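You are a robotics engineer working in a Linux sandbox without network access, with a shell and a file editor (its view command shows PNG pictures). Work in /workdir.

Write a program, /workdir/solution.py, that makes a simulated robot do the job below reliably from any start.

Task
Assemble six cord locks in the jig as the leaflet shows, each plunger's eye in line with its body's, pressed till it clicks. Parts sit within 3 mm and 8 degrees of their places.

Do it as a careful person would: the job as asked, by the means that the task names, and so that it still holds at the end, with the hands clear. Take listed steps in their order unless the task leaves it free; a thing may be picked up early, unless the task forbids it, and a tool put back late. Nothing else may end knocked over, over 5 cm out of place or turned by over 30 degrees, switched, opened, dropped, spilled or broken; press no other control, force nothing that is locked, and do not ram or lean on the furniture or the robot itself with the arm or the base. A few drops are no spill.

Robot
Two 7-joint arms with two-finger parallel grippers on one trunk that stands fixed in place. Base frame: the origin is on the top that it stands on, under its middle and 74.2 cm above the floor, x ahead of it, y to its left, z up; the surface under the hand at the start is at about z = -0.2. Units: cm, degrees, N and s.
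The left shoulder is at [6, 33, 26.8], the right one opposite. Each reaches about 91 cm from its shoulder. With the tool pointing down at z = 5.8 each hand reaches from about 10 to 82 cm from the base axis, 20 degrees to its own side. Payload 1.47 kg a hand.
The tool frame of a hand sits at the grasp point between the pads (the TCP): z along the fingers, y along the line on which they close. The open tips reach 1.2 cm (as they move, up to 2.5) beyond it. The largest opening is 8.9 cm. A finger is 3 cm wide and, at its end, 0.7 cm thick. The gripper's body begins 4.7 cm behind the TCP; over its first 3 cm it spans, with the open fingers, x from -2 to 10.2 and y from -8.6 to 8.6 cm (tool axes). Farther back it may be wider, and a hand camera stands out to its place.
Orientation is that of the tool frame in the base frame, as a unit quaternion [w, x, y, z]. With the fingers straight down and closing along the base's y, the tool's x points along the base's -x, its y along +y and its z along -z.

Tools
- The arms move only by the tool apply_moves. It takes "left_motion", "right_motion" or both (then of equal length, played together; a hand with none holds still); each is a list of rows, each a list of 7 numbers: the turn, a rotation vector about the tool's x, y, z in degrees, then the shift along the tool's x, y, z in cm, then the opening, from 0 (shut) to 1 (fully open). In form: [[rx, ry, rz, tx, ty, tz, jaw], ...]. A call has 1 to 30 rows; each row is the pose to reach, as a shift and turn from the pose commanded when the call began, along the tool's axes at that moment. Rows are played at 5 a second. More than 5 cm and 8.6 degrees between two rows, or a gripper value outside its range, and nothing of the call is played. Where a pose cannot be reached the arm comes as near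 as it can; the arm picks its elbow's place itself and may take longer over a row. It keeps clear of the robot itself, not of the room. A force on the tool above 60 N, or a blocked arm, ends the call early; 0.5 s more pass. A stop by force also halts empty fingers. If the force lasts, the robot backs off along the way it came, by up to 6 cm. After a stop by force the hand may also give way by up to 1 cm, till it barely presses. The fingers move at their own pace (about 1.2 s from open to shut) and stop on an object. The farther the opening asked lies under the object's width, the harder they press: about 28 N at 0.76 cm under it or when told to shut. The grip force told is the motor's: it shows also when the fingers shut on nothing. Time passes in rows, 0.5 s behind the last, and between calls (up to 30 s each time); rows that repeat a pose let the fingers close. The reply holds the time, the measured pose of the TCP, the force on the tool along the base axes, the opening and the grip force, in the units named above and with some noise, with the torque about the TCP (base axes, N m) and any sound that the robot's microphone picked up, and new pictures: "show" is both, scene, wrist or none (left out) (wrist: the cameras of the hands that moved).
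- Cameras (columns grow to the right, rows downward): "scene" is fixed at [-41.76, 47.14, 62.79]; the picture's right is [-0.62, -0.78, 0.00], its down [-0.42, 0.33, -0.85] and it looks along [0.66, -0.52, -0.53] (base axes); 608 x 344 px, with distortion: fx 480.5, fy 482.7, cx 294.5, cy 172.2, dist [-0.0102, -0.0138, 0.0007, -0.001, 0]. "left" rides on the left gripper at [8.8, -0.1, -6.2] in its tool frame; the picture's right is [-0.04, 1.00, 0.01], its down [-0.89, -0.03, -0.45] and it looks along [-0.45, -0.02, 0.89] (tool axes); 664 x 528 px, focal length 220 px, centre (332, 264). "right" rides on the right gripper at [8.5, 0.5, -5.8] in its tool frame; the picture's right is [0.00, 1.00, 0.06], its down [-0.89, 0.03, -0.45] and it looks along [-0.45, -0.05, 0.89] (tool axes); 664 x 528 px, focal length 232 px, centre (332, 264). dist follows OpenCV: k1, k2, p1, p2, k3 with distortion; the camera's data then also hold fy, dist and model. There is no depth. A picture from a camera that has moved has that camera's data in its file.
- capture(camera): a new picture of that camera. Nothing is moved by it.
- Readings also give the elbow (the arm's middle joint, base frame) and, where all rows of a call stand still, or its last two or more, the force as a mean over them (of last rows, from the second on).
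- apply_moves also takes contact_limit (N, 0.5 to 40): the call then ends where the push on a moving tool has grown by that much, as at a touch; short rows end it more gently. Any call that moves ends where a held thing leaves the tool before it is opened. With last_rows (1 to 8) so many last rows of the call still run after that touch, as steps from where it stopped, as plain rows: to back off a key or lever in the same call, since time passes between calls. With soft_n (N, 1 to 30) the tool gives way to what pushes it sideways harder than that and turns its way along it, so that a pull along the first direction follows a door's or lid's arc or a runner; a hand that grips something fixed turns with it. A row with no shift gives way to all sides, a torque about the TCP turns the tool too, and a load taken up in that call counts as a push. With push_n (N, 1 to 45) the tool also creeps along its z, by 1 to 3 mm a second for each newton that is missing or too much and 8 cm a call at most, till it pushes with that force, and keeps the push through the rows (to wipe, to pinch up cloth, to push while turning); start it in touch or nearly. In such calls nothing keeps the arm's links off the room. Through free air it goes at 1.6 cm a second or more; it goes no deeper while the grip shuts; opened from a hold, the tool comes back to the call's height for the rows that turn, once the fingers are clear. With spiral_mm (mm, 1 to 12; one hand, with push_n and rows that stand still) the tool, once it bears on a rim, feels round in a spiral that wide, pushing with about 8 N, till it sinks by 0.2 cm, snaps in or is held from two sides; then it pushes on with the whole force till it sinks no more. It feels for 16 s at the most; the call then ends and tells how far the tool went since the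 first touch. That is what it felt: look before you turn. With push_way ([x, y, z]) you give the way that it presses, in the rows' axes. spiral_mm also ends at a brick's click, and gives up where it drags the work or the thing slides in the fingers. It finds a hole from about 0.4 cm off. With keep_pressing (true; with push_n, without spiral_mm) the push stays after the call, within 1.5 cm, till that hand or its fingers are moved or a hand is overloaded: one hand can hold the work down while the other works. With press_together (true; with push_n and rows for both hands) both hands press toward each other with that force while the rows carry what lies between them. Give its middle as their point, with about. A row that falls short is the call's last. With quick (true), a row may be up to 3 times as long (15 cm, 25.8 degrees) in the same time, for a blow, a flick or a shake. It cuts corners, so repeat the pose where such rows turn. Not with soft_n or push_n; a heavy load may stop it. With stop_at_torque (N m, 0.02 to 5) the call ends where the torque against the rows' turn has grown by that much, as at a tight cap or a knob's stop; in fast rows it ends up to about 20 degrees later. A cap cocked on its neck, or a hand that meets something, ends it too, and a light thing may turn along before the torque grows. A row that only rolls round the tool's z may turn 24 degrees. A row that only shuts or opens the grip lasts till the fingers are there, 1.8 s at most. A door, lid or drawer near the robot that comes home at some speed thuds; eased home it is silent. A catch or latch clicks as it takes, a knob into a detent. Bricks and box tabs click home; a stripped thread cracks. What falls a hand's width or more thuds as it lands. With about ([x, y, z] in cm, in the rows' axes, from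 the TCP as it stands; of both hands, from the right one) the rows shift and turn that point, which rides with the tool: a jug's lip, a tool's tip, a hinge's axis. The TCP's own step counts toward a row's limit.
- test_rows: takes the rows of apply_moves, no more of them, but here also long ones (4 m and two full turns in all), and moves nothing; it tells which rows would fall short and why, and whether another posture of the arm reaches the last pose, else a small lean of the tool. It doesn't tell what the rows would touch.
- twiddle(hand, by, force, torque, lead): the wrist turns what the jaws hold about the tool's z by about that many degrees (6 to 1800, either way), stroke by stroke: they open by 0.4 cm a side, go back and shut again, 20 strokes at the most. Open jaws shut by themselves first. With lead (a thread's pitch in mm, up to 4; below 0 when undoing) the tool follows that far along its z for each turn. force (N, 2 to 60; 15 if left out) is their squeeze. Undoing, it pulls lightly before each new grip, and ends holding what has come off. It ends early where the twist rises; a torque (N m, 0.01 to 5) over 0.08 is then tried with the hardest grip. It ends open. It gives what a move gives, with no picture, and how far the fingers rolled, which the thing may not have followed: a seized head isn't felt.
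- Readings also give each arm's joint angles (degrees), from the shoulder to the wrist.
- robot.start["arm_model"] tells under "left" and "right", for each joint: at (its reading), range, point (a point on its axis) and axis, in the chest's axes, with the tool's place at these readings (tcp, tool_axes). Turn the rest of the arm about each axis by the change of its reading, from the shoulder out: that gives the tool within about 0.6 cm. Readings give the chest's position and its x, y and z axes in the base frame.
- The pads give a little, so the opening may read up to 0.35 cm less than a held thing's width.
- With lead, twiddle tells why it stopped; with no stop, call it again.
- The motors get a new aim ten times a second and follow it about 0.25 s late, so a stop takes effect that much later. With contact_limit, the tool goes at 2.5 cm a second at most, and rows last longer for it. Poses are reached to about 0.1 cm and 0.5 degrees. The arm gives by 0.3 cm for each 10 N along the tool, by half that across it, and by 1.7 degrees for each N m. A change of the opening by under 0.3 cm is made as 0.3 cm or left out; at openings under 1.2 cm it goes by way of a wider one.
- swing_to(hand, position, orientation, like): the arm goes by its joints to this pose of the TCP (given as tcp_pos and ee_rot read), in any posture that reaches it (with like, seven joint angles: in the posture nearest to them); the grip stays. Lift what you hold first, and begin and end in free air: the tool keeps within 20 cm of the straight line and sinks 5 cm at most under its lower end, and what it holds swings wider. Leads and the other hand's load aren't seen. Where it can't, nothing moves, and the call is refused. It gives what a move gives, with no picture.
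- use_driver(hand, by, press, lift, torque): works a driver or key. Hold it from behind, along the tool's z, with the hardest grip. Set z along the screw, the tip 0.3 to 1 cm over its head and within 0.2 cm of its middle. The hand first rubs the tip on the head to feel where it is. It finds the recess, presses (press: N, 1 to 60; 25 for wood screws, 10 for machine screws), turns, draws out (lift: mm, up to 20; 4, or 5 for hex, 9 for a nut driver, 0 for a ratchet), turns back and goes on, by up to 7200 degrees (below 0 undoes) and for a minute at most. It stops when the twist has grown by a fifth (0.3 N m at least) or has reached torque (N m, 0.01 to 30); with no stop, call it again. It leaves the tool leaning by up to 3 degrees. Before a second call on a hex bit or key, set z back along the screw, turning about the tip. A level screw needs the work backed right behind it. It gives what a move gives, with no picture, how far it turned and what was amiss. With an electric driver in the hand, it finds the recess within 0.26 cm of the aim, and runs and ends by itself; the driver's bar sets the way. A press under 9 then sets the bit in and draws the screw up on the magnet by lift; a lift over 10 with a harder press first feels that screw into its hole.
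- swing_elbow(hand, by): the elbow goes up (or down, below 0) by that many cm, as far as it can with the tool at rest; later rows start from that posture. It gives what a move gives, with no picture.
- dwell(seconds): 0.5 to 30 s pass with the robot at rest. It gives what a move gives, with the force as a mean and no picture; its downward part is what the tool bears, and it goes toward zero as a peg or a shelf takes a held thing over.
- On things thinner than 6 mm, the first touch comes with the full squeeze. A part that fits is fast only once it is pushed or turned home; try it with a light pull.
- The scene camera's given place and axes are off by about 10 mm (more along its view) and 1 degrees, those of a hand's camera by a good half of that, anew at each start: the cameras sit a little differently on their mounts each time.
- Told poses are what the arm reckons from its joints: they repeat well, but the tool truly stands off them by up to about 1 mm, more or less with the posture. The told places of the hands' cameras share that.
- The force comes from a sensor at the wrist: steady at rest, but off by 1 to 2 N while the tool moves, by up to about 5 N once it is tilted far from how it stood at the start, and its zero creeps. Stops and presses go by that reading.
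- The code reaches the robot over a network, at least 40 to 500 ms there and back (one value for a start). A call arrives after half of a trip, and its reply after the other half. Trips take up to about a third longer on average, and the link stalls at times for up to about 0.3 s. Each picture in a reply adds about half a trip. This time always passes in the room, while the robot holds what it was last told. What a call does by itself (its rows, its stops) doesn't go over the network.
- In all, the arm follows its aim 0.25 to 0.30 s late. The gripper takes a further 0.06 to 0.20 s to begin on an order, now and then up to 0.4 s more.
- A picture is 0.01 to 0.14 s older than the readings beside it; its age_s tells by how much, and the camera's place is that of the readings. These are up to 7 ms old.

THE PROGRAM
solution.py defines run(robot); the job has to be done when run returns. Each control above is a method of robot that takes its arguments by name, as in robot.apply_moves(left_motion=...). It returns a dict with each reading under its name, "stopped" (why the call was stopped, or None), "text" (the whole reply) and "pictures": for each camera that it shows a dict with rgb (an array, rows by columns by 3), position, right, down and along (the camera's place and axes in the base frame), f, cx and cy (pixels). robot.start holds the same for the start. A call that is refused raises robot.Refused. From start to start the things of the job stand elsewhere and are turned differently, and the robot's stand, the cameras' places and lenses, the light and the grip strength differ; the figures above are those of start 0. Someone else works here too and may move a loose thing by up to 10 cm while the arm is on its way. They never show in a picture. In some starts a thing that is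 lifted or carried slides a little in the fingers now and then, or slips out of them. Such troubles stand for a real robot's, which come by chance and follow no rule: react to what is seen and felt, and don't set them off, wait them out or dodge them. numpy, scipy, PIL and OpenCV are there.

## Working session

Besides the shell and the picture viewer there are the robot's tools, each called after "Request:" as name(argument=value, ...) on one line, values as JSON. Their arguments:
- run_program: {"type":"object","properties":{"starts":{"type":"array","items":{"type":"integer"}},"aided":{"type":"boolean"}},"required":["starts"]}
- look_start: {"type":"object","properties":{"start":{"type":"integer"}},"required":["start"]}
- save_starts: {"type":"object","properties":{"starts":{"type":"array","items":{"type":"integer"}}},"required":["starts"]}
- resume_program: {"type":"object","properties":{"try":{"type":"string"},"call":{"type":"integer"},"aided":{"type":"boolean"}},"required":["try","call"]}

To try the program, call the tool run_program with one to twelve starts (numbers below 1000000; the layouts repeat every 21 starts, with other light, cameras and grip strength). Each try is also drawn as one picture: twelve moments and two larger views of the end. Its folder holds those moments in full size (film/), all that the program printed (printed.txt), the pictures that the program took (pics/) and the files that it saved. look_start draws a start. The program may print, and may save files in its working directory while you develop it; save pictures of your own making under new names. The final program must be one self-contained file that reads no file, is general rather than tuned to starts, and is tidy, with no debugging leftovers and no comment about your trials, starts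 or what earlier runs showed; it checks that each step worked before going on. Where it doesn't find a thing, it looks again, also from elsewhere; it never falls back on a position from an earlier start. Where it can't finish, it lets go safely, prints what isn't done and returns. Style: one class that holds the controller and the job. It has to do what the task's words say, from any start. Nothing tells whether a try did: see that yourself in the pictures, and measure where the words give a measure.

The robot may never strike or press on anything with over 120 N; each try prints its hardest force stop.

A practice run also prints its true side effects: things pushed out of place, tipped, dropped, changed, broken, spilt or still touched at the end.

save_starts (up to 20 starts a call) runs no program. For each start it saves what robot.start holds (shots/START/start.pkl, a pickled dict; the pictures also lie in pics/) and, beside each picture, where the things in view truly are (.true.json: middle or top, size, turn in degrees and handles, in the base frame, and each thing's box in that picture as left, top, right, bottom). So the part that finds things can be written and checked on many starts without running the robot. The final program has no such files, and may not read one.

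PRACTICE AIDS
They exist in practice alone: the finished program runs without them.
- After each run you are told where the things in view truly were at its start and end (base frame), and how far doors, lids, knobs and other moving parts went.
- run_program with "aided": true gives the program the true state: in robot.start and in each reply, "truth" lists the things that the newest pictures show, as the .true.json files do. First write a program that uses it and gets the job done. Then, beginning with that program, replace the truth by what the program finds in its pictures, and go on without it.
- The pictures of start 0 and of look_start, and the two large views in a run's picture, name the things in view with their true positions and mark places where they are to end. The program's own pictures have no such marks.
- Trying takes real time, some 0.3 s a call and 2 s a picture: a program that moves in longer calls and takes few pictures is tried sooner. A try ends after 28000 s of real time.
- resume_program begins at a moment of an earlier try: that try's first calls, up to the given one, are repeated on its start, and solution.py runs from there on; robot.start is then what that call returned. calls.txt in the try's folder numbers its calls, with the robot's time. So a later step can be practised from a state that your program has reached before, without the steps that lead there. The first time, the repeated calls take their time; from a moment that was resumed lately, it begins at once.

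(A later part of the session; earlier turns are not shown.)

View /workdir/pics/scenes_a.png

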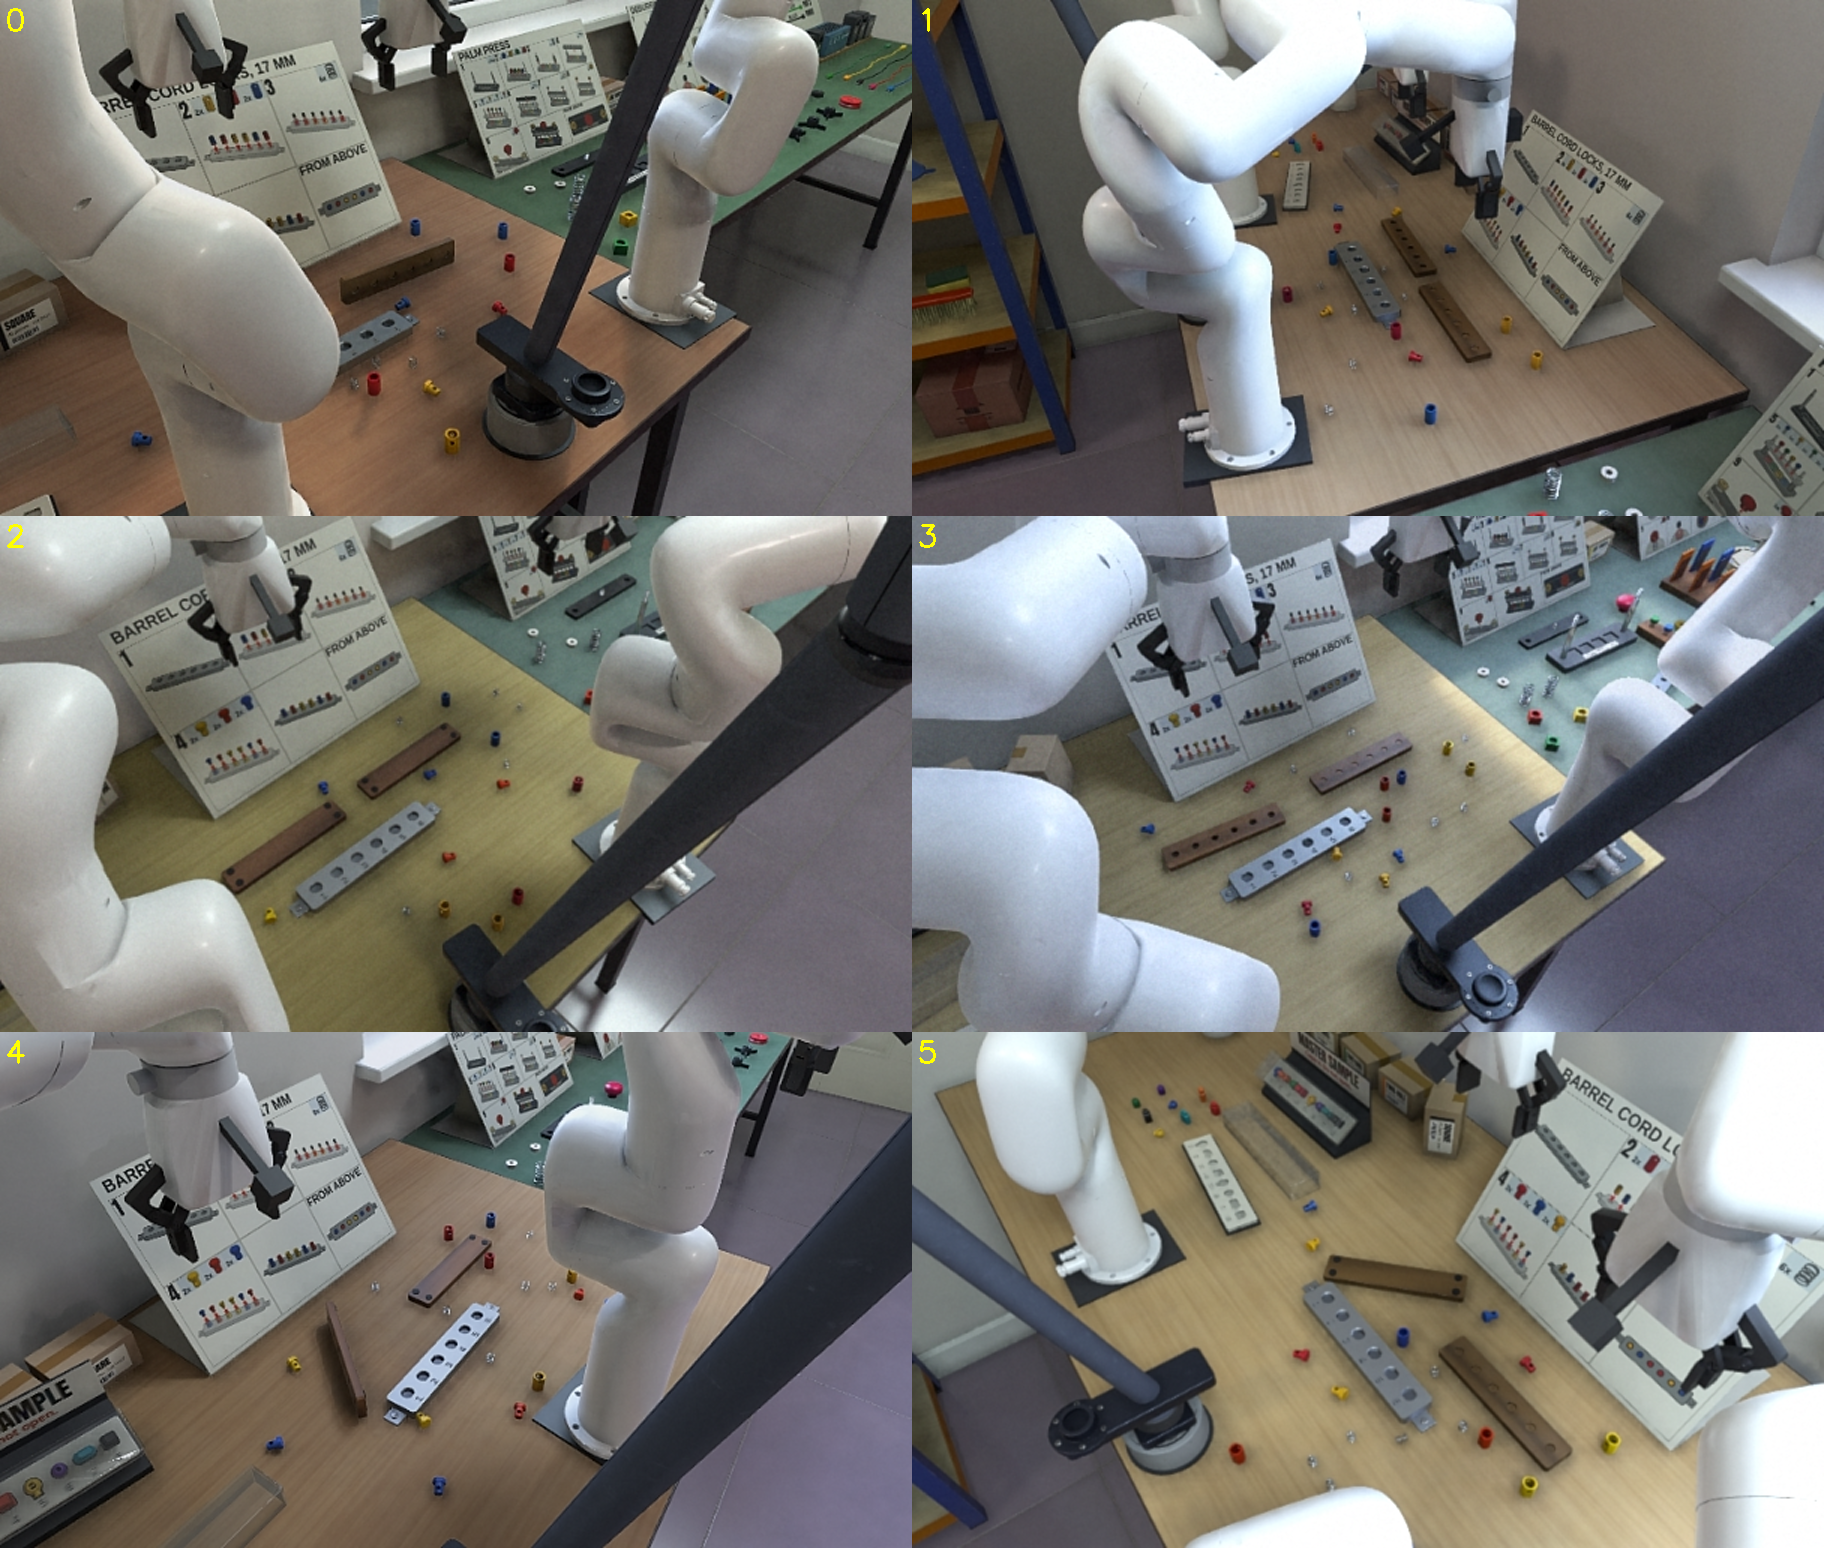

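View /workdir/pics/scenes_b.png

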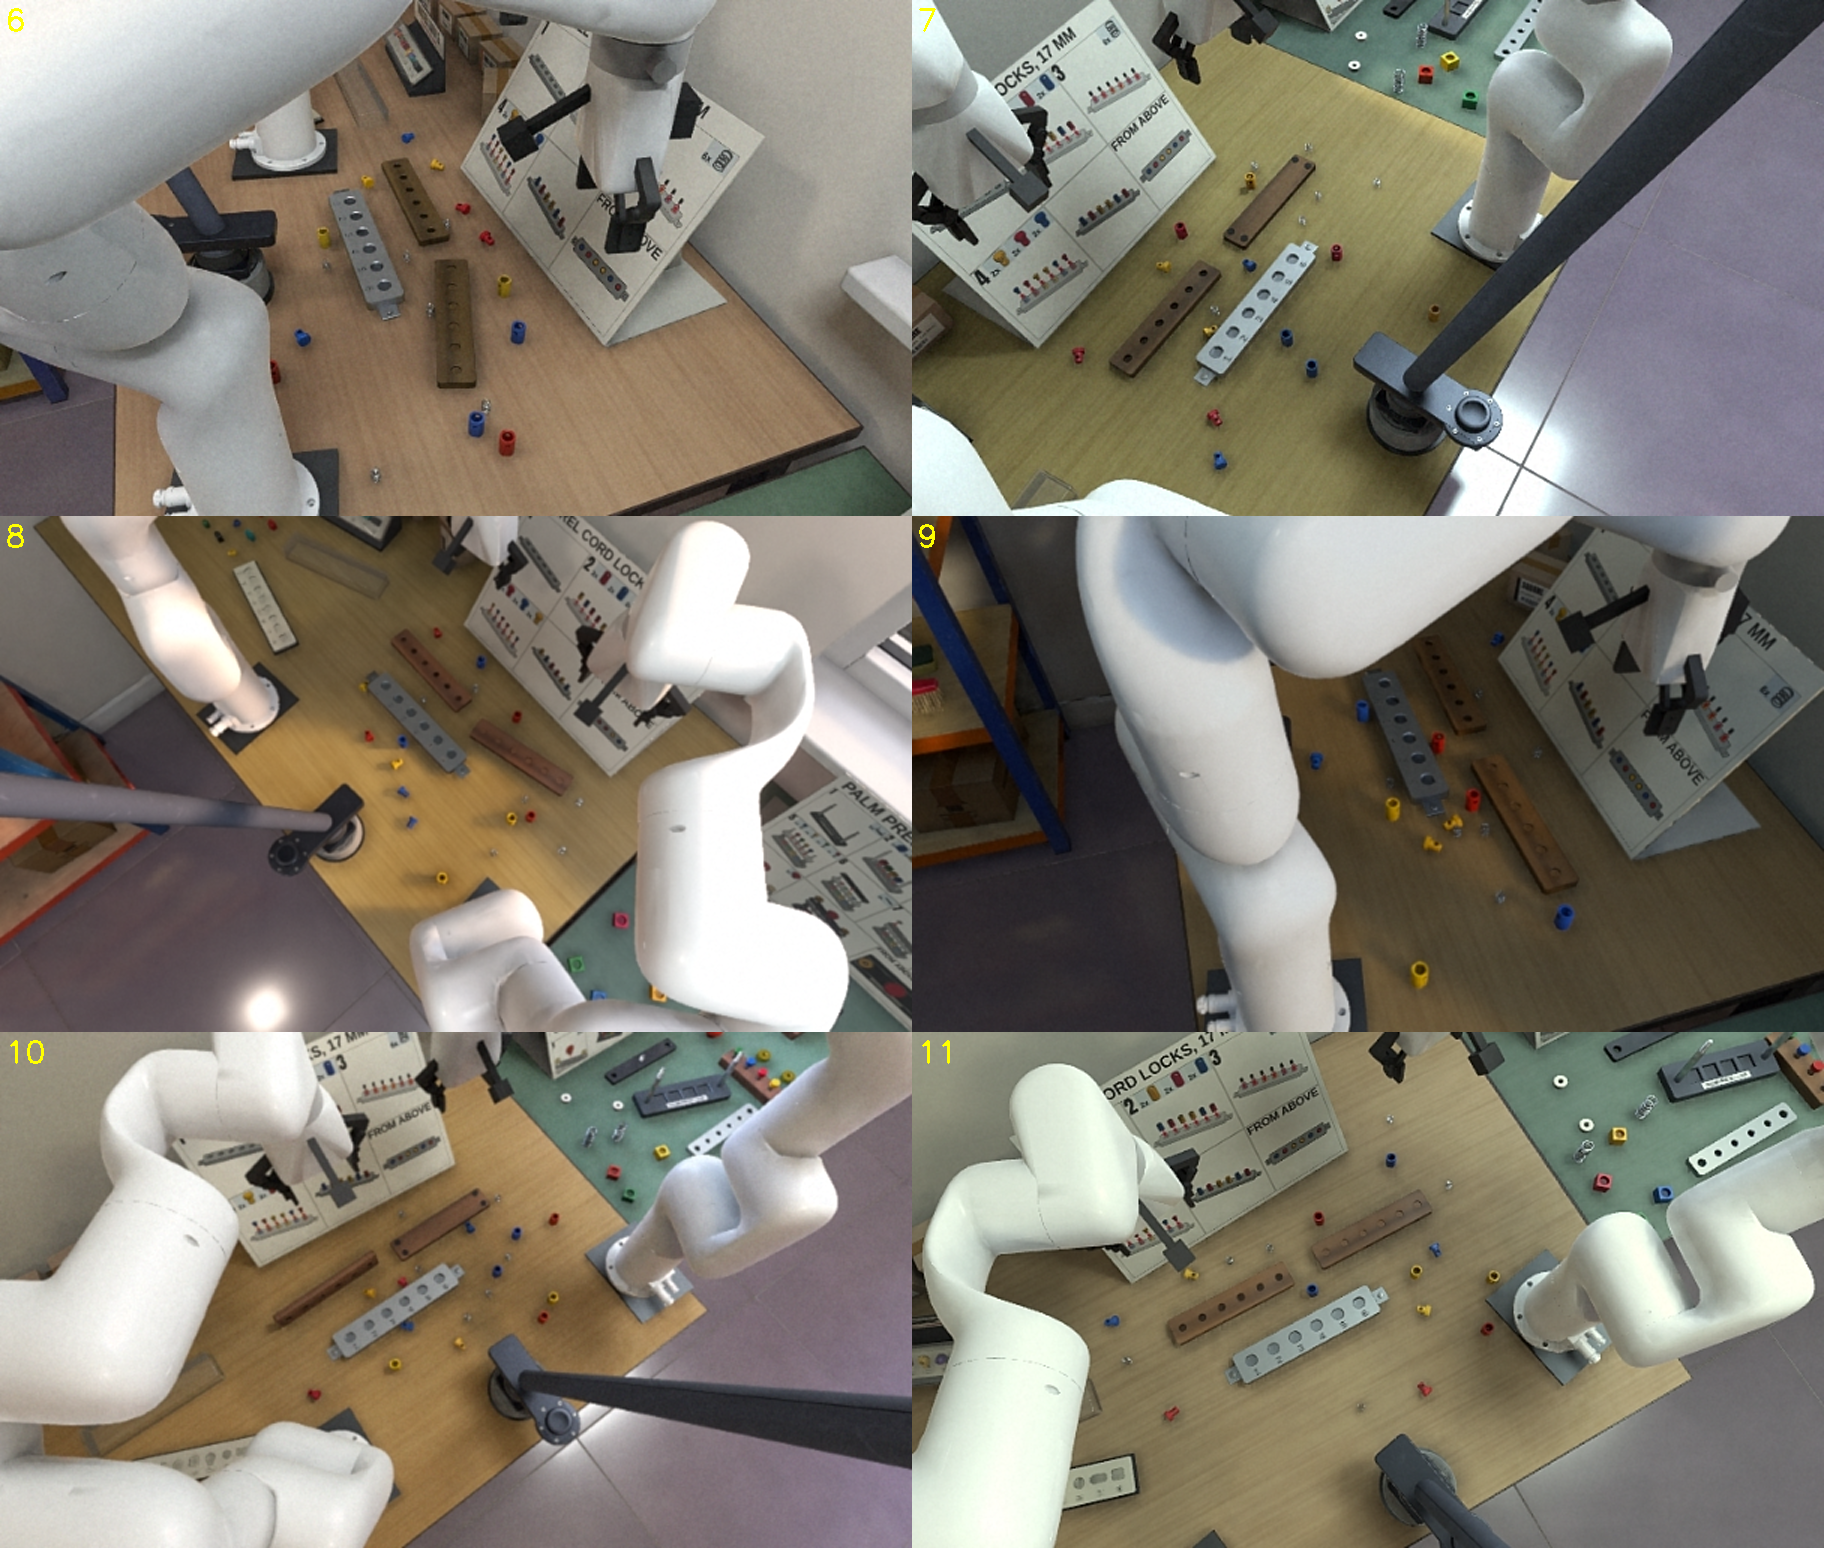

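View /workdir/pics/scenes_c.png

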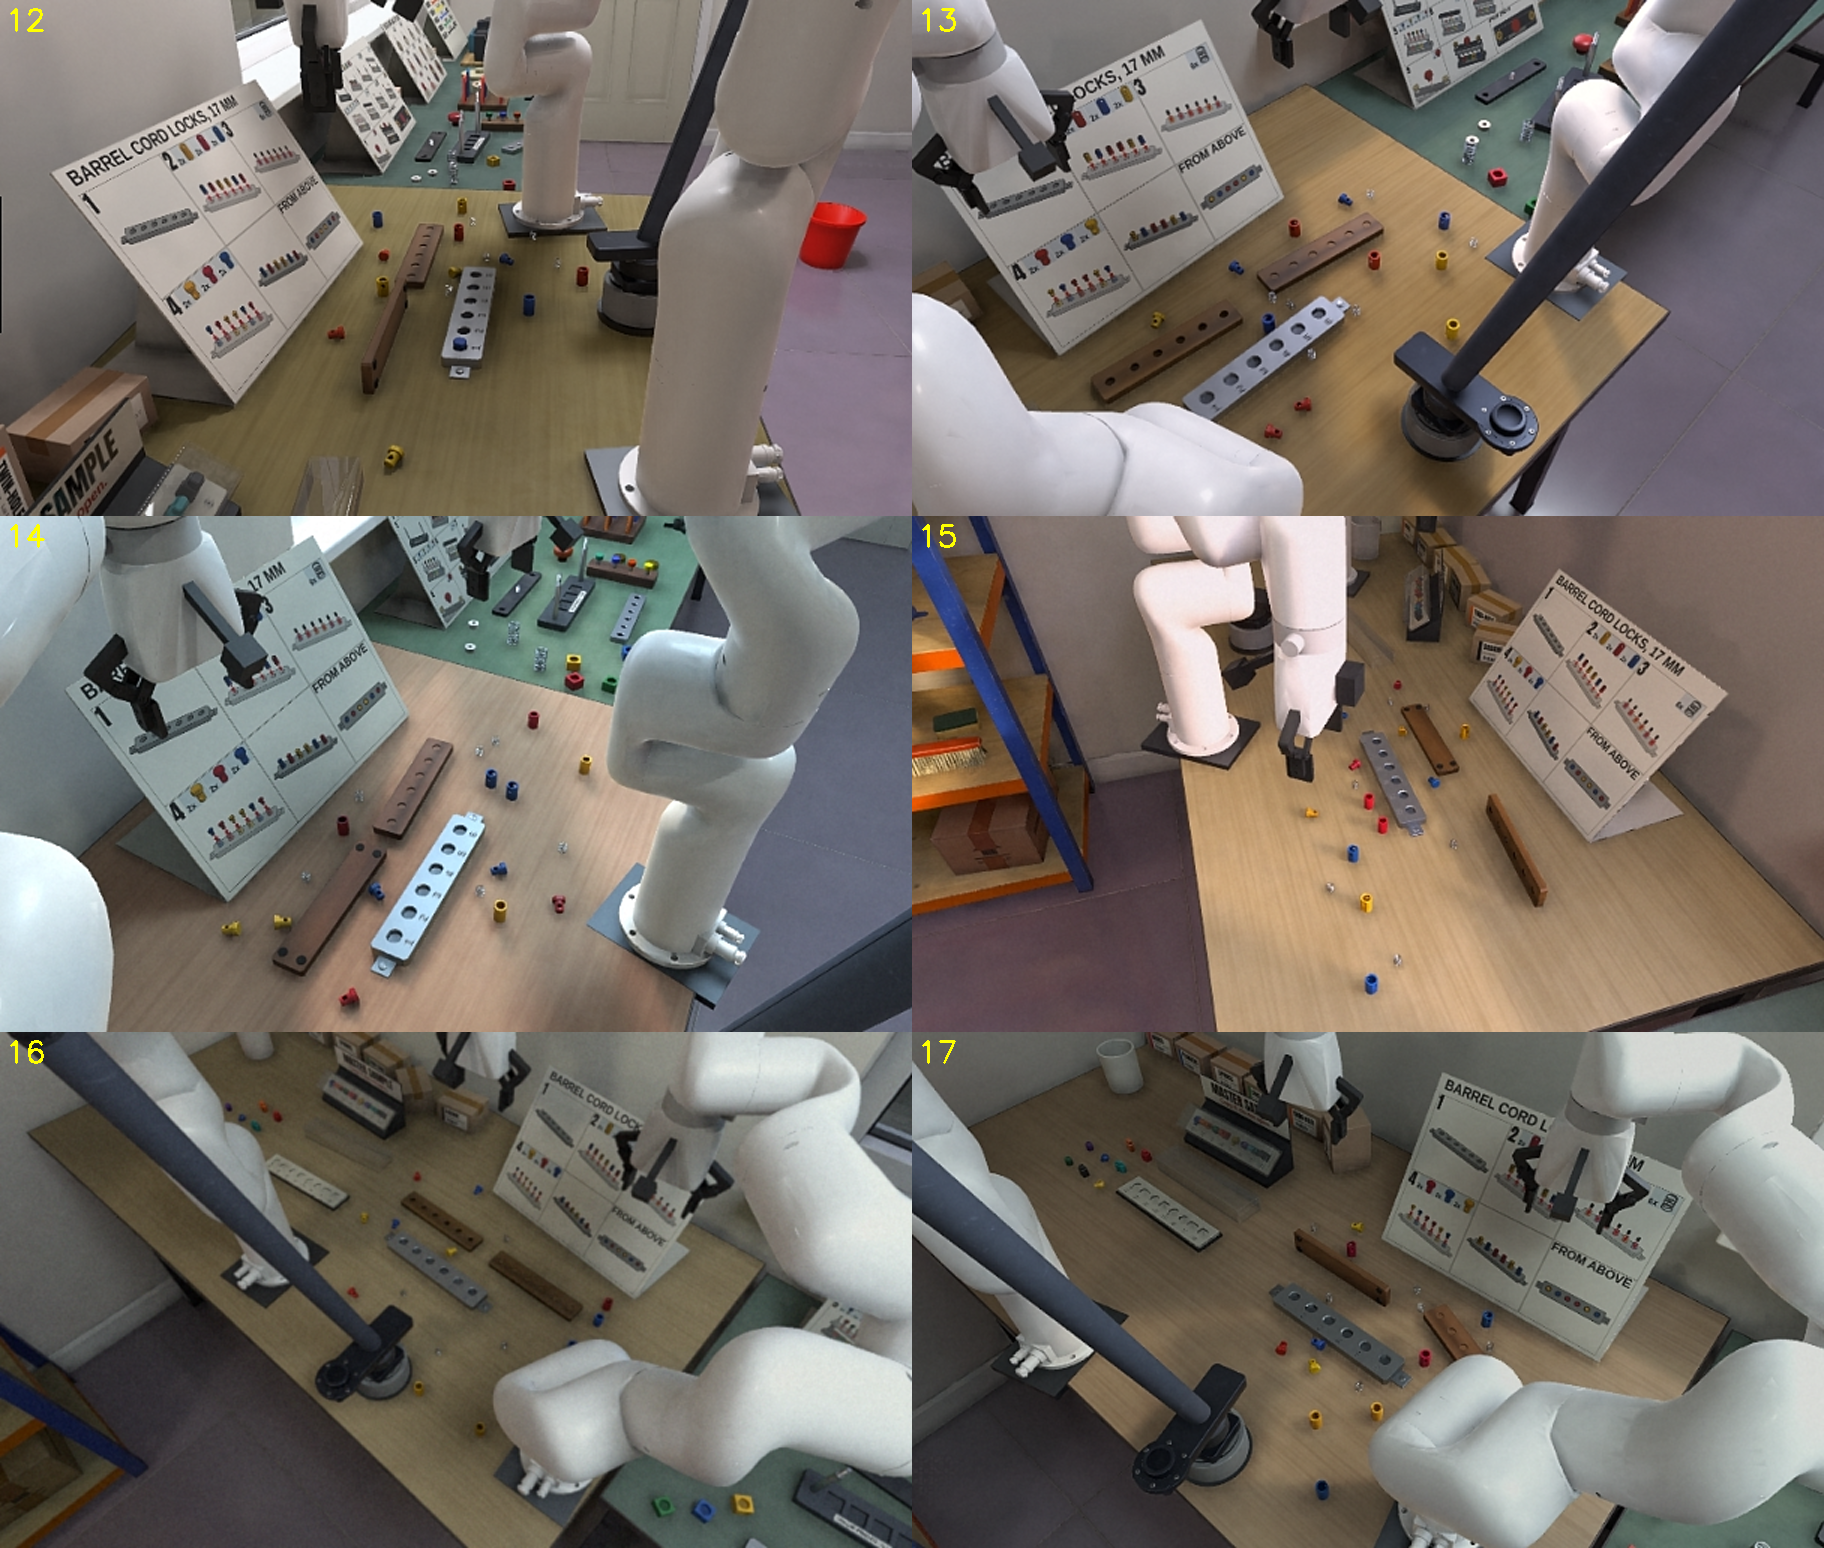

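View /workdir/pics/scenes_d.png

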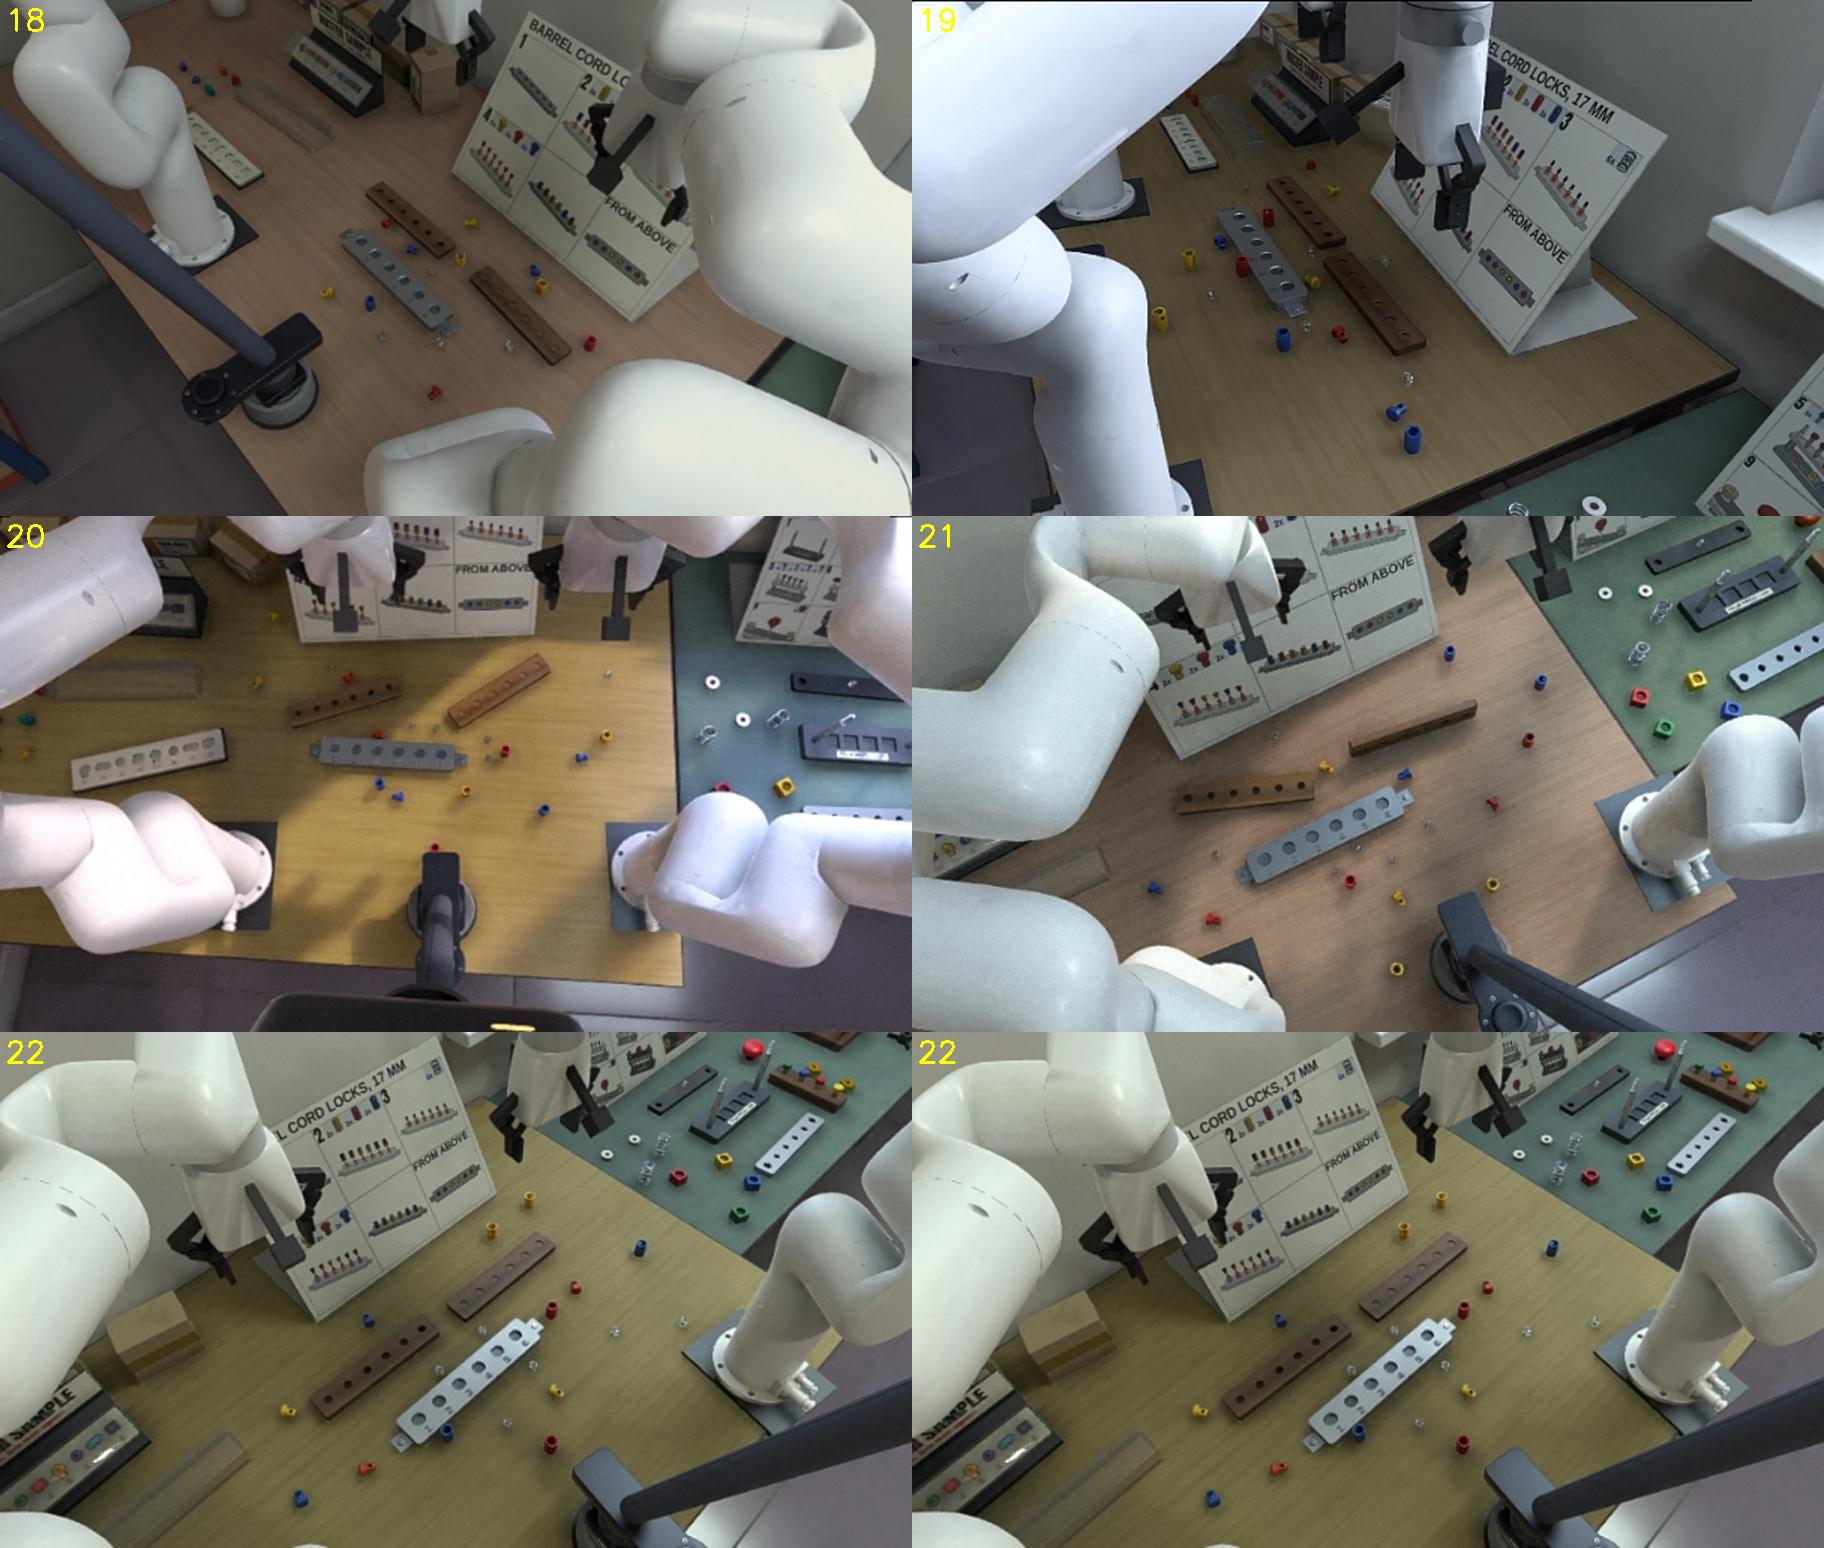

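```bash
cd /workdir && cat > dev/base0.py <<'E'
import pickle, json, time
import numpy as np
from scipy.spatial.transform import Rotation as Rot
DOWN = np.array([[-1.,0,0],[0,1,0],[0,0,-1]])
def rz(a): return Rot.from_euler('z',a,degrees=True).as_matrix()
def ry(a): return Rot.from_euler('y',a,degrees=True).as_matrix()
def rx(a): return Rot.from_euler('x',a,degrees=True).as_matrix()
def q2m(q): return Rot.from_quat([q[1],q[2],q[3],q[0]]).as_matrix()
def m2q(R):
    q=Rot.from_matrix(R).as_quat(); return [float(q[3]),float(q[0]),float(q[1]),float(q[2])]
class B:
    def __init__(s,robot):
        s.r=robot; s.last=robot.start
        s.p={h:np.array(s.last[h+'_tcp_pos']) for h in ('left','right')}
        s.R={h:q2m(s.last[h+'_ee_rot']) for h in ('left','right')}
        s.j={h:min(1,s.last[h+'_finger_gap']/8.89) for h in ('left','right')}
        s.n=0
    def rows(s,h,p,R,j=None,step=4.5,ang=8,hold=0):
        d=s.R[h].T@(np.array(p)-s.p[h]); rv=np.degrees(Rot.from_matrix(s.R[h].T@R).as_rotvec())
        n=int(max(1,np.ceil(np.linalg.norm(d)/step),np.ceil(np.linalg.norm(rv)/ang)))
        j=s.j[h] if j is None else j
        rows=[[*(rv*k/n),*(d*k/n),j] for k in range(1,n+1)]
        rows+= [rows[-1]]*hold
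        return [[float(x) for x in r] for r in rows]
    def go(s,h,p=None,R=None,j=None,step=4.5,ang=8,hold=0,**kw):
        p=s.p[h] if p is None else np.array(p,float); R=s.R[h] if R is None else R
        rows=s.rows(h,p,R,j,step,ang,hold)
        o=s.r.apply_moves(**{h+'_motion':rows},**kw); s.last=o
        if j is not None: s.j[h]=j
        mp=np.array(o[h+'_tcp_pos']); mR=q2m(o[h+'_ee_rot'])
        print('go',h,np.round(p,2),'err',np.round(mp-p,3),np.round(np.degrees(Rot.from_matrix(R.T@mR).as_rotvec()),2),'gap',o[h+'_finger_gap'],'F',o[h+'_ft_force'],'q',o[h+'_joint angles'],o['stopped'],'t',o['time_s'])
        s.p[h]=p; s.R[h]=R
        if o['stopped'] or np.linalg.norm(mp-p)>0.5: s.p[h]=mp; s.R[h]=mR
        return o
    def shot(s,h,name=None):
        o=s.r.capture(camera=h); s.n+=1
        pickle.dump(o,open(f'shot_{name or s.n}.pkl','wb')); return o
E
cat dev/base0.py > solution.py; cat >> solution.py <<'E'
def run(robot):
    b=B(robot)
    print([m for m in dir(robot) if not m.startswith('_')])
    print(json.dumps(robot.start['truth']))
    o=b.go('right',[30,-35,28],DOWN)
    print(o['text']); print([k for k in o])
    b.go('left',[38,3,30],DOWN)
    b.go('left',[38,3,27],ry(-30)@DOWN); o=b.shot('left'); print(o['text'],[k for k in o]); print(json.dumps(o['truth']))
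    for y,x,z in ((15,46,29),(3,47,29),(-9,48,29),(-9,41,19),(3,40,19),(15,39,19)):
        b.go('left',[x,y,z],ry(-30)@DOWN); b.shot('left')
    b.go('left',[28,8,12],DOWN)
    b.go('left',[24,8,6],DOWN); o=b.shot('left'); print(json.dumps(o['truth']))
    b.go('left',[25,35,10],DOWN)
    b.go('left',[28,36.8,2.5],DOWN); o=b.shot('left')
    b.go('left',[28,36.8,15],DOWN)
    b.go('right',[30,-21.4,12],DOWN)
    b.go('right',[30,-21.4,4.5],DOWN); o=b.shot('right')
    b.go('right',[30,-21.4,12],DOWN)
E
```

```text
(no output)
```

Request:
run_program(starts=[0], aided=true)

```text
start 0: the program ran to its end; ended at 35 s after 27 calls; force stops 0; side effects: none; picture: runs/004_start0/film.png
truly, at the start (base frame, cm): cord lock body middle [34.3, -27.5, 1.1], turned -164.0 degrees; small spring middle [26.9, 27.7, 0.4], turned 83.0 degrees; cord lock body middle [16.0, 11.2, 1.1], turned 127.0 degrees; small spring middle [19.7, -2.4, 0.4], turned 29.0 degrees; small spring middle [19.9, 8.2, 0.4], turned 125.0 degrees; cord lock body middle [2.6, 9.6, 1.1], turned 50.0 degrees; small spring middle [18.3, 12.7, 0.4], turned 54.0 degrees; cord lock body middle [44.3, -16.5, 1.1], turned 9.0 degrees; small spring middle [41.4, 13.8, 0.4], turned -4.0 degrees; cord lock body middle [26.2, -21.4, 1.1], turned 176.0 degrees; small spring middle [17.0, 4.5, 0.4], turned -68.0 degrees; loose plunger middle [28.2, -2.0, 0.4], turned 179.0 degrees; loose plunger middle [18.0, 30.5, 0.4], turned 150.0 degrees; loose plunger middle [11.3, 5.7, 0.4], turned 107.0 degrees; loose plunger middle [33.0, 8.1, 0.4], turned 128.0 degrees; loose plunger middle [25.1, 36.8, 0.4], turned 139.0 degrees
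truly, at the end (base frame, cm): cord lock body middle [34.3, -27.5, 1.1], turned -164.0 degrees; small spring middle [26.9, 27.7, 0.4], turned 83.0 degrees; cord lock body middle [16.0, 11.2, 1.1], turned 127.0 degrees; small spring middle [19.7, -2.4, 0.4], turned 29.0 degrees; small spring middle [19.9, 8.2, 0.4], turned 125.0 degrees; cord lock body middle [2.6, 9.6, 1.1], turned 50.0 degrees; small spring middle [18.3, 12.7, 0.4], turned 54.0 degrees; cord lock body middle [44.3, -16.5, 1.1], turned 9.0 degrees; small spring middle [41.4, 13.8, 0.4], turned -4.0 degrees; cord lock body middle [26.2, -21.4, 1.1], turned 176.0 degrees; small spring middle [17.0, 4.5, 0.4], turned -68.0 degrees; loose plunger middle [28.2, -2.0, 0.4], turned 179.0 degrees; loose plunger middle [18.0, 30.5, 0.4], turned 150.0 degrees; loose plunger middle [11.3, 5.7, 0.4], turned 107.0 degrees; loose plunger middle [25.1, 36.8, 0.4], turned 139.0 degrees; loose plunger middle [18.6, -12.6, 0.4], turned 97.0 degrees
 "size": [1.7, 1.5, 2.6], "yaw": -130.0, "tilt": 0, "foot_top_z": [-0.2, 2.3]}, {"name": "small spring", "centre": [19.9, 8.2, 0.4], "size": [1.0, 1.0, 1.3], "yaw": 125.0, "tilt": 0, "foot_top_z": [-0.2, 1.1]}, {"name": "cord lock body", "centre": [2.6, 9.6, 1.1], "size": [1.7, 1.5, 2.6], "yaw": 50.0, "tilt": 0, "foot_top_z": [-0.2, 2.3]}, {"name": "small spring", "centre": [18.3, 12.7, 0.4], "size": [1.0, 1.0, 1.3], "yaw": 54.0, "tilt": 0, "foot_top_z": [-0.2, 1.1]}, {"name": "cord lock body", "centre": [44.3, -16.5, 1.1], "size": [1.7, 1.5, 2.6], "yaw": 9.0, "tilt": 0, "foot_top_z": [-0.2, 2.3]}, {"name": "small spring", "centre": [41.4, 13.8, 0.4], "size": [1.0, 1.0, 1.3], "yaw": -4.0, "tilt": 0, "foot_top_z": [-0.2, 1.1]}, {"name": "cord lock body", "centre": [26.2, -21.4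, 1.1], "size": [1.7, 1.5, 2.6], "yaw": 176.0, "tilt": 0, "foot_top_z": [-0.2, 2.3]}, {"name": "small spring", "centre": [17.0, 4.5, 0.4], "size": [1.0, 1.0, 1.3], "yaw": -68.0, "tilt": 0, "foot_top_z": [-0.2, 1.1]}, {"name": "loose plunger", "centre": [28.2, -2.0, 0.4], "size": [1.7, 1.5, 2.0], "yaw": 179.0, "tilt": 81, "foot_top_z": [-0.4, 1.3]}, {"name": "loose plunger", "centre": [11.3, 5.7, 0.4], "size": [1.7, 1.5, 2.0], "yaw": 107.0, "tilt": 81, "foot_top_z": [-0.4, 1.3]}, {"name": "loose plunger", "centre": [33.0, 8.1, 0.4], "size": [1.7, 1.5, 2.0], "yaw": 128.0, "tilt": 81, "foot_top_z": [-0.4, 1.3]}, {"name": "loose plunger", "centre": [25.1, 36.8, 0.4], "size": [1.7, 1.5, 2.0], "yaw": 139.0, "tilt": 81, "foot_top_z": [-0.4, 1.3]}]
go left [25. 35. 10.] err [0.   0.04 0.  ] [ 0.11 -0.11 -0.11] gap 8.89 F [-0.1, 0.0, 0.3] q [34.2, -73.1, -51.5, 176.1, -50.6, 75.4, -148.8] None t 26.8
go left [28.  36.8  2.5] err [ 0.01  0.   -0.01] [ 0.11  0.34 -0.11] gap 8.89 F [-0.4, 0.1, 0.3] q [46.7, -50.4, -78.9, 172.0, -72.4, 52.5, -143.3] None t 28.0
go left [28.  36.8 15. ] err [-0.05 -0.02  0.02] [ 0.   -0.23 -0.11] gap 8.89 F [0.3, 0.4, 0.0] q [39.7, -69.5, -46.9, 165.8, -44.2, 79.3, -150.7] None t 29.8
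go right [ 30.  -21.4  12. ] err [-0.04 -0.03  0.01] [ 0.34  0.23 -0.11] gap 8.89 F [-0.2, -0.1, -0.1] q [57.6, -37.7, -34.5, 164.1, -26.4, 51.8, -133.9] None t 31.6
go right [ 30.  -21.4   4.5] err [-0.02 -0.13 -0.01] [0.11 0.11 0.  ] gap 8.89 F [-0.1, 0.2, -0.1] q [60.4, -20.1, -42.2, 168.7, -28.0, 29.6, -135.2] None t 32.9
go right [ 30.  -21.4  12. ] err [0.   0.02 0.02] [ 0.   -0.23 -0.11] gap 8.89 F [0.2, -0.1, -0.3] q [57.2, -38.0, -34.3, 164.4, -26.4, 51.4, -133.9] None t 34.5
```

```bash
cd /workdir; ls -R runs/004_start0 | head -80; cut -c1-600 runs/004_start0/printed.txt; cat runs/004_start0/calls.txt | cut -c1-200
```

```text
runs/004_start0:
calls.txt
film
film.png
pics
printed.txt
shot_1.pkl
shot_10.pkl
shot_2.pkl
shot_3.pkl
shot_4.pkl
shot_5.pkl
shot_6.pkl
shot_7.pkl
shot_8.pkl
shot_9.pkl
solution.py

runs/004_start0/film:
00_0s.png
01_7s.png
02_7s.png
03_14s.png
04_14s.png
05_20s.png
06_20s.png
07_27s.png
08_27s.png
09_33s.png
10_33s.png
11_35s.png

runs/004_start0/pics:
000_left.json
000_left.png
000_right.json
000_right.png
000_scene.json
000_scene.png
005_left.json
005_left.png
007_left.json
007_left.png
009_left.json
009_left.png
012_left.json
012_left.png
014_left.json
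014_left.png
016_left.json
016_left.png
019_left.json
019_left.png
022_left.json
022_left.png
026_left.json
026_left.png
031_right.json
031_right.png
['Refused', 'start']
[{"name": "cord lock body", "centre": [34.3, -27.5, 1.1], "size": [1.7, 1.5, 2.6], "yaw": -164.0, "tilt": 0, "foot_top_z": [-0.2, 2.3]}, {"name": "small spring", "centre": [26.9, 27.7, 0.4], "size": [1.0, 1.0, 1.3], "yaw": 83.0, "tilt": 0, "foot_top_z": [-0.2, 1.1]}, {"name": "cord lock body", "centre": [16.0, 11.2, 1.1], "size": [1.7, 1.5, 2.6], "yaw": 127.0, "tilt": 0, "foot_top_z": [-0.2, 2.3]}, {"name": "small spring", "centre": [19.7, -2.4, 0.4], "size": [1.0, 1.0, 1.3], "yaw": 29.0, "tilt": 0, "foot_top_z": [-0.2, 1.1]}, {"name": "small spring", "centre": [19.9, 8.2, 0.4], "size": [1.0, 
go right [ 30. -35.  28.] err [-0.07 -0.02 -0.03] [ 0.   -0.23  0.  ] gap 8.89 F [-0.2, -0.3, -0.2] q [44.6, -60.7, -31.0, 145.5, -26.8, 90.9, -152.3] None t 1.9
time_s: 1.9
left_tcp_pos: [42.03, 19.21, 29.81]
left_ee_rot: [-0.001, 0.001, 1.0, 0.0]
left_ft_force: [-0.2, 0.1, 0.0]
left_wrist_torque: [-0.01, -0.02, 0.0]
left_finger_gap: 8.89
left_grasp_force: 0.1
left_joint angles: [72.2, -25.8, -42.3, 123.1, -17.5, 77.3, -143.3]
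left_elbow: [6.51, 42.92, 54.9]
right_tcp_pos: [29.93, -35.02, 27.97]
right_ee_rot: [0.002, 0.0, 1.0, 0.0]
right_ft_force: [-0.2, -0.3, -0.2]
right_wrist_torque: [0.03, -0.02, 0.0]
right_finger_gap: 8.89
right_grasp_force: 0.1
right_joint angles: [44.6, -60.7, -31.0, 145.5, -26.8, 90.9, -152.3]
right_elbow: [-8.72, -51.29, 45.09]
right joints allow a turn about the tool's z of: [360.0, -90.0]
chest position: [-0.01, -0.01, 26.82]
chest axes: [[1.0, -0.0001, 0.0], [0.0001, 1.0, 0.0], [0.0, 0.0, 1.0]]
['stopped', 'text', 'time_s', 'left_tcp_pos', 'left_ee_rot', 'left_ft_force', 'left_wrist_torque', 'left_finger_gap', 'left_grasp_force', 'left_joint angles', 'left_elbow', 'right_tcp_pos', 'right_ee_rot', 'right_ft_force', 'right_wrist_torque', 'right_finger_gap', 'right_grasp_force', 'right_joint angles', 'right_elbow', "right joints allow a turn about the tool's z of", 'chest position', 'chest axes', 'truth', 'pictures']
go left [38.  3. 30.] err [0.08 0.07 0.02] [0. 0. 0.] gap 8.89 F [0.2, 0.1, 0.1] q [79.8, -9.6, -34.0, 113.5, -5.5, 74.6, -132.4] None t 4.3
go left [38.  3. 27.] err [-0.03 -0.03  0.05] [ 0.08 -0.02 -0.14] gap 8.89 F [0.0, 0.1, 0.1] q [76.1, -21.6, -20.9, 136.7, -41.5, 52.7, -101.7] None t 6.8
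taken ['stopped', 'text', 'taken', 'truth', 'pictures']
[{"name": "cord lock body", "centre": [34.3, -27.5, 1.1], "size": [1.7, 1.5, 2.6], "yaw": -164.0, "tilt": 0, "foot_top_z": [-0.2, 2.3]}, {"name": "cord lock body", "centre": [16.0, 11.2, 1.1], "size": [1.7, 1.5, 2.6], "yaw": 127.0, "tilt": 0, "foot_top_z": [-0.2, 2.3]}, {"name": "small spring", "centre": [19.7, -2.4, 0.4], "size": [1.0, 1.0, 1.3], "yaw": 29.0, "tilt": 0, "foot_top_z": [-0.2, 1.1]}, {"name": "small spring", "centre": [19.9, 8.2, 0.4], "size": [1.0, 1.0, 1.3], "yaw": 125.0, "tilt": 0, "foot_top_z": [-0.2, 1.1]}, {"name": "cord lock body", "centre": [2.6, 9.6, 1.1], "size": [1.7,
go left [46. 15. 29.] err [-0.02  0.05  0.03] [ 0.22 -0.02 -0.06] gap 8.89 F [-0.2, 0.2, 0.0] q [68.9, -31.5, -34.0, 139.2, -45.9, 50.1, -119.7] None t 8.7
go left [47.  3. 29.] err [0.05 0.09 0.07] [ 0.08 -0.13 -0.14] gap 8.89 F [-0.1, 0.1, 0.1] q [75.5, -11.1, -30.8, 124.9, -36.4, 47.7, -114.9] None t 11.3
go left [48. -9. 29.] err [ 0.03 -0.04  0.  ] [ 0.08 -0.13 -0.14] gap 8.89 F [-0.1, 0.1, 0.2] q [76.9, 9.7, -26.7, 104.2, -24.6, 50.1, -115.6] None t 13.9
go left [41. -9. 19.] err [0.06 0.01 0.1 ] [ 0.08 -0.16 -0.14] gap 8.89 F [0.0, 0.2, -0.1] q [80.4, 8.3, -24.0, 120.9, -35.2, 39.7, -97.6] None t 15.6
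go left [40.  3. 19.] err [ 0.03 -0.15  0.08] [ 0.08 -0.13 -0.14] gap 8.89 F [-0.1, 0.0, 0.4] q [81.3, -12.4, -32.1, 141.1, -49.5, 39.0, -94.7] None t 18.2
go left [39. 15. 19.] err [-0.04 -0.07 -0.05] [ 0.36 -0.13  0.02] gap 8.89 F [-0.3, 0.1, -0.1] q [69.9, -36.1, -34.9, 157.7, -60.6, 43.1, -101.1] None t 20.0
go left [28.  8. 12.] err [ 0.05  0.04 -0.01] [ 0.    0.   -0.11] gap 8.89 F [-0.1, 0.1, 0.1] q [93.4, -23.3, -45.9, 152.7, -23.1, 46.4, -113.6] None t 22.9
go left [24.  8.  6.] err [ 0.07  0.04 -0.02] [-0.11  0.   -0.23] gap 8.89 F [-0.1, 0.4, 0.0] q [96.5, -15.1, -46.4, 160.6, -21.1, 31.7, -110.5] None t 24.1
[{"name": "cord lock body", "centre": [34.3, -27.5, 1.1], "size": [1.7, 1.5, 2.6], "yaw": -164.0, "tilt": 0, "foot_top_z": [-0.2, 2.3]}, {"name": "small spring", "centre": [26.9, 27.7, 0.4], "size": [1.0, 1.0, 1.3], "yaw": 83.0, "tilt": 0, "foot_top_z": [-0.2, 1.1]}, {"name": "cord lock body", "centre": [16.0, 11.2, 1.1], "size": [1.7, 1.5, 2.6], "yaw": 127.0, "tilt": 0, "foot_top_z": [-0.2, 2.3]}, {"name": "small spring", "centre": [19.7, -2.4, 0.4], "size": [1.0, 1.0, 1.3], "yaw": 29.0, "tilt": 0, "foot_top_z": [-0.2, 1.1]}, {"name": "cord lock body", "centre": [8.3, -6.9, 1.1], "size": [1.7
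go left [25. 35. 10.] err [0.   0.04 0.  ] [ 0.11 -0.11 -0.11] gap 8.89 F [-0.1, 0.0, 0.3] q [34.2, -73.1, -51.5, 176.1, -50.6, 75.4, -148.8] None t 26.8
go left [28.  36.8  2.5] err [ 0.01  0.   -0.01] [ 0.11  0.34 -0.11] gap 8.89 F [-0.4, 0.1, 0.3] q [46.7, -50.4, -78.9, 172.0, -72.4, 52.5, -143.3] None t 28.0
go left [28.  36.8 15. ] err [-0.05 -0.02  0.02] [ 0.   -0.23 -0.11] gap 8.89 F [0.3, 0.4, 0.0] q [39.7, -69.5, -46.9, 165.8, -44.2, 79.3, -150.7] None t 29.8
go right [ 30.  -21.4  12. ] err [-0.04 -0.03  0.01] [ 0.34  0.23 -0.11] gap 8.89 F [-0.2, -0.1, -0.1] q [57.6, -37.7, -34.5, 164.1, -26.4, 51.8, -133.9] None t 31.6
go right [ 30.  -21.4   4.5] err [-0.02 -0.13 -0.01] [0.11 0.11 0.  ] gap 8.89 F [-0.1, 0.2, -0.1] q [60.4, -20.1, -42.2, 168.7, -28.0, 29.6, -135.2] None t 32.9
go right [ 30.  -21.4  12. ] err [0.   0.02 0.02] [ 0.   -0.23 -0.11] gap 8.89 F [0.2, -0.1, -0.3] q [57.2, -38.0, -34.3, 164.4, -26.4, 51.4, -133.9] None t 34.5
1 1.9 s apply_moves
2 4.3 s apply_moves
3 6.8 s apply_moves
4 7.0 s capture
5 8.7 s apply_moves
6 8.9 s capture
7 11.3 s apply_moves
8 11.5 s capture
9 13.9 s apply_moves
10 14.1 s capture
11 15.6 s apply_moves
12 15.9 s capture
13 18.2 s apply_moves
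14 18.5 s capture
15 20.0 s apply_moves
16 20.3 s capture
17 22.9 s apply_moves
18 24.1 s apply_moves
19 24.3 s capture
20 26.8 s apply_moves
21 28.0 s apply_moves
22 28.3 s capture
23 29.8 s apply_moves
24 31.6 s apply_moves
25 32.9 s apply_moves
26 33.2 s capture
27 34.5 s apply_moves
```

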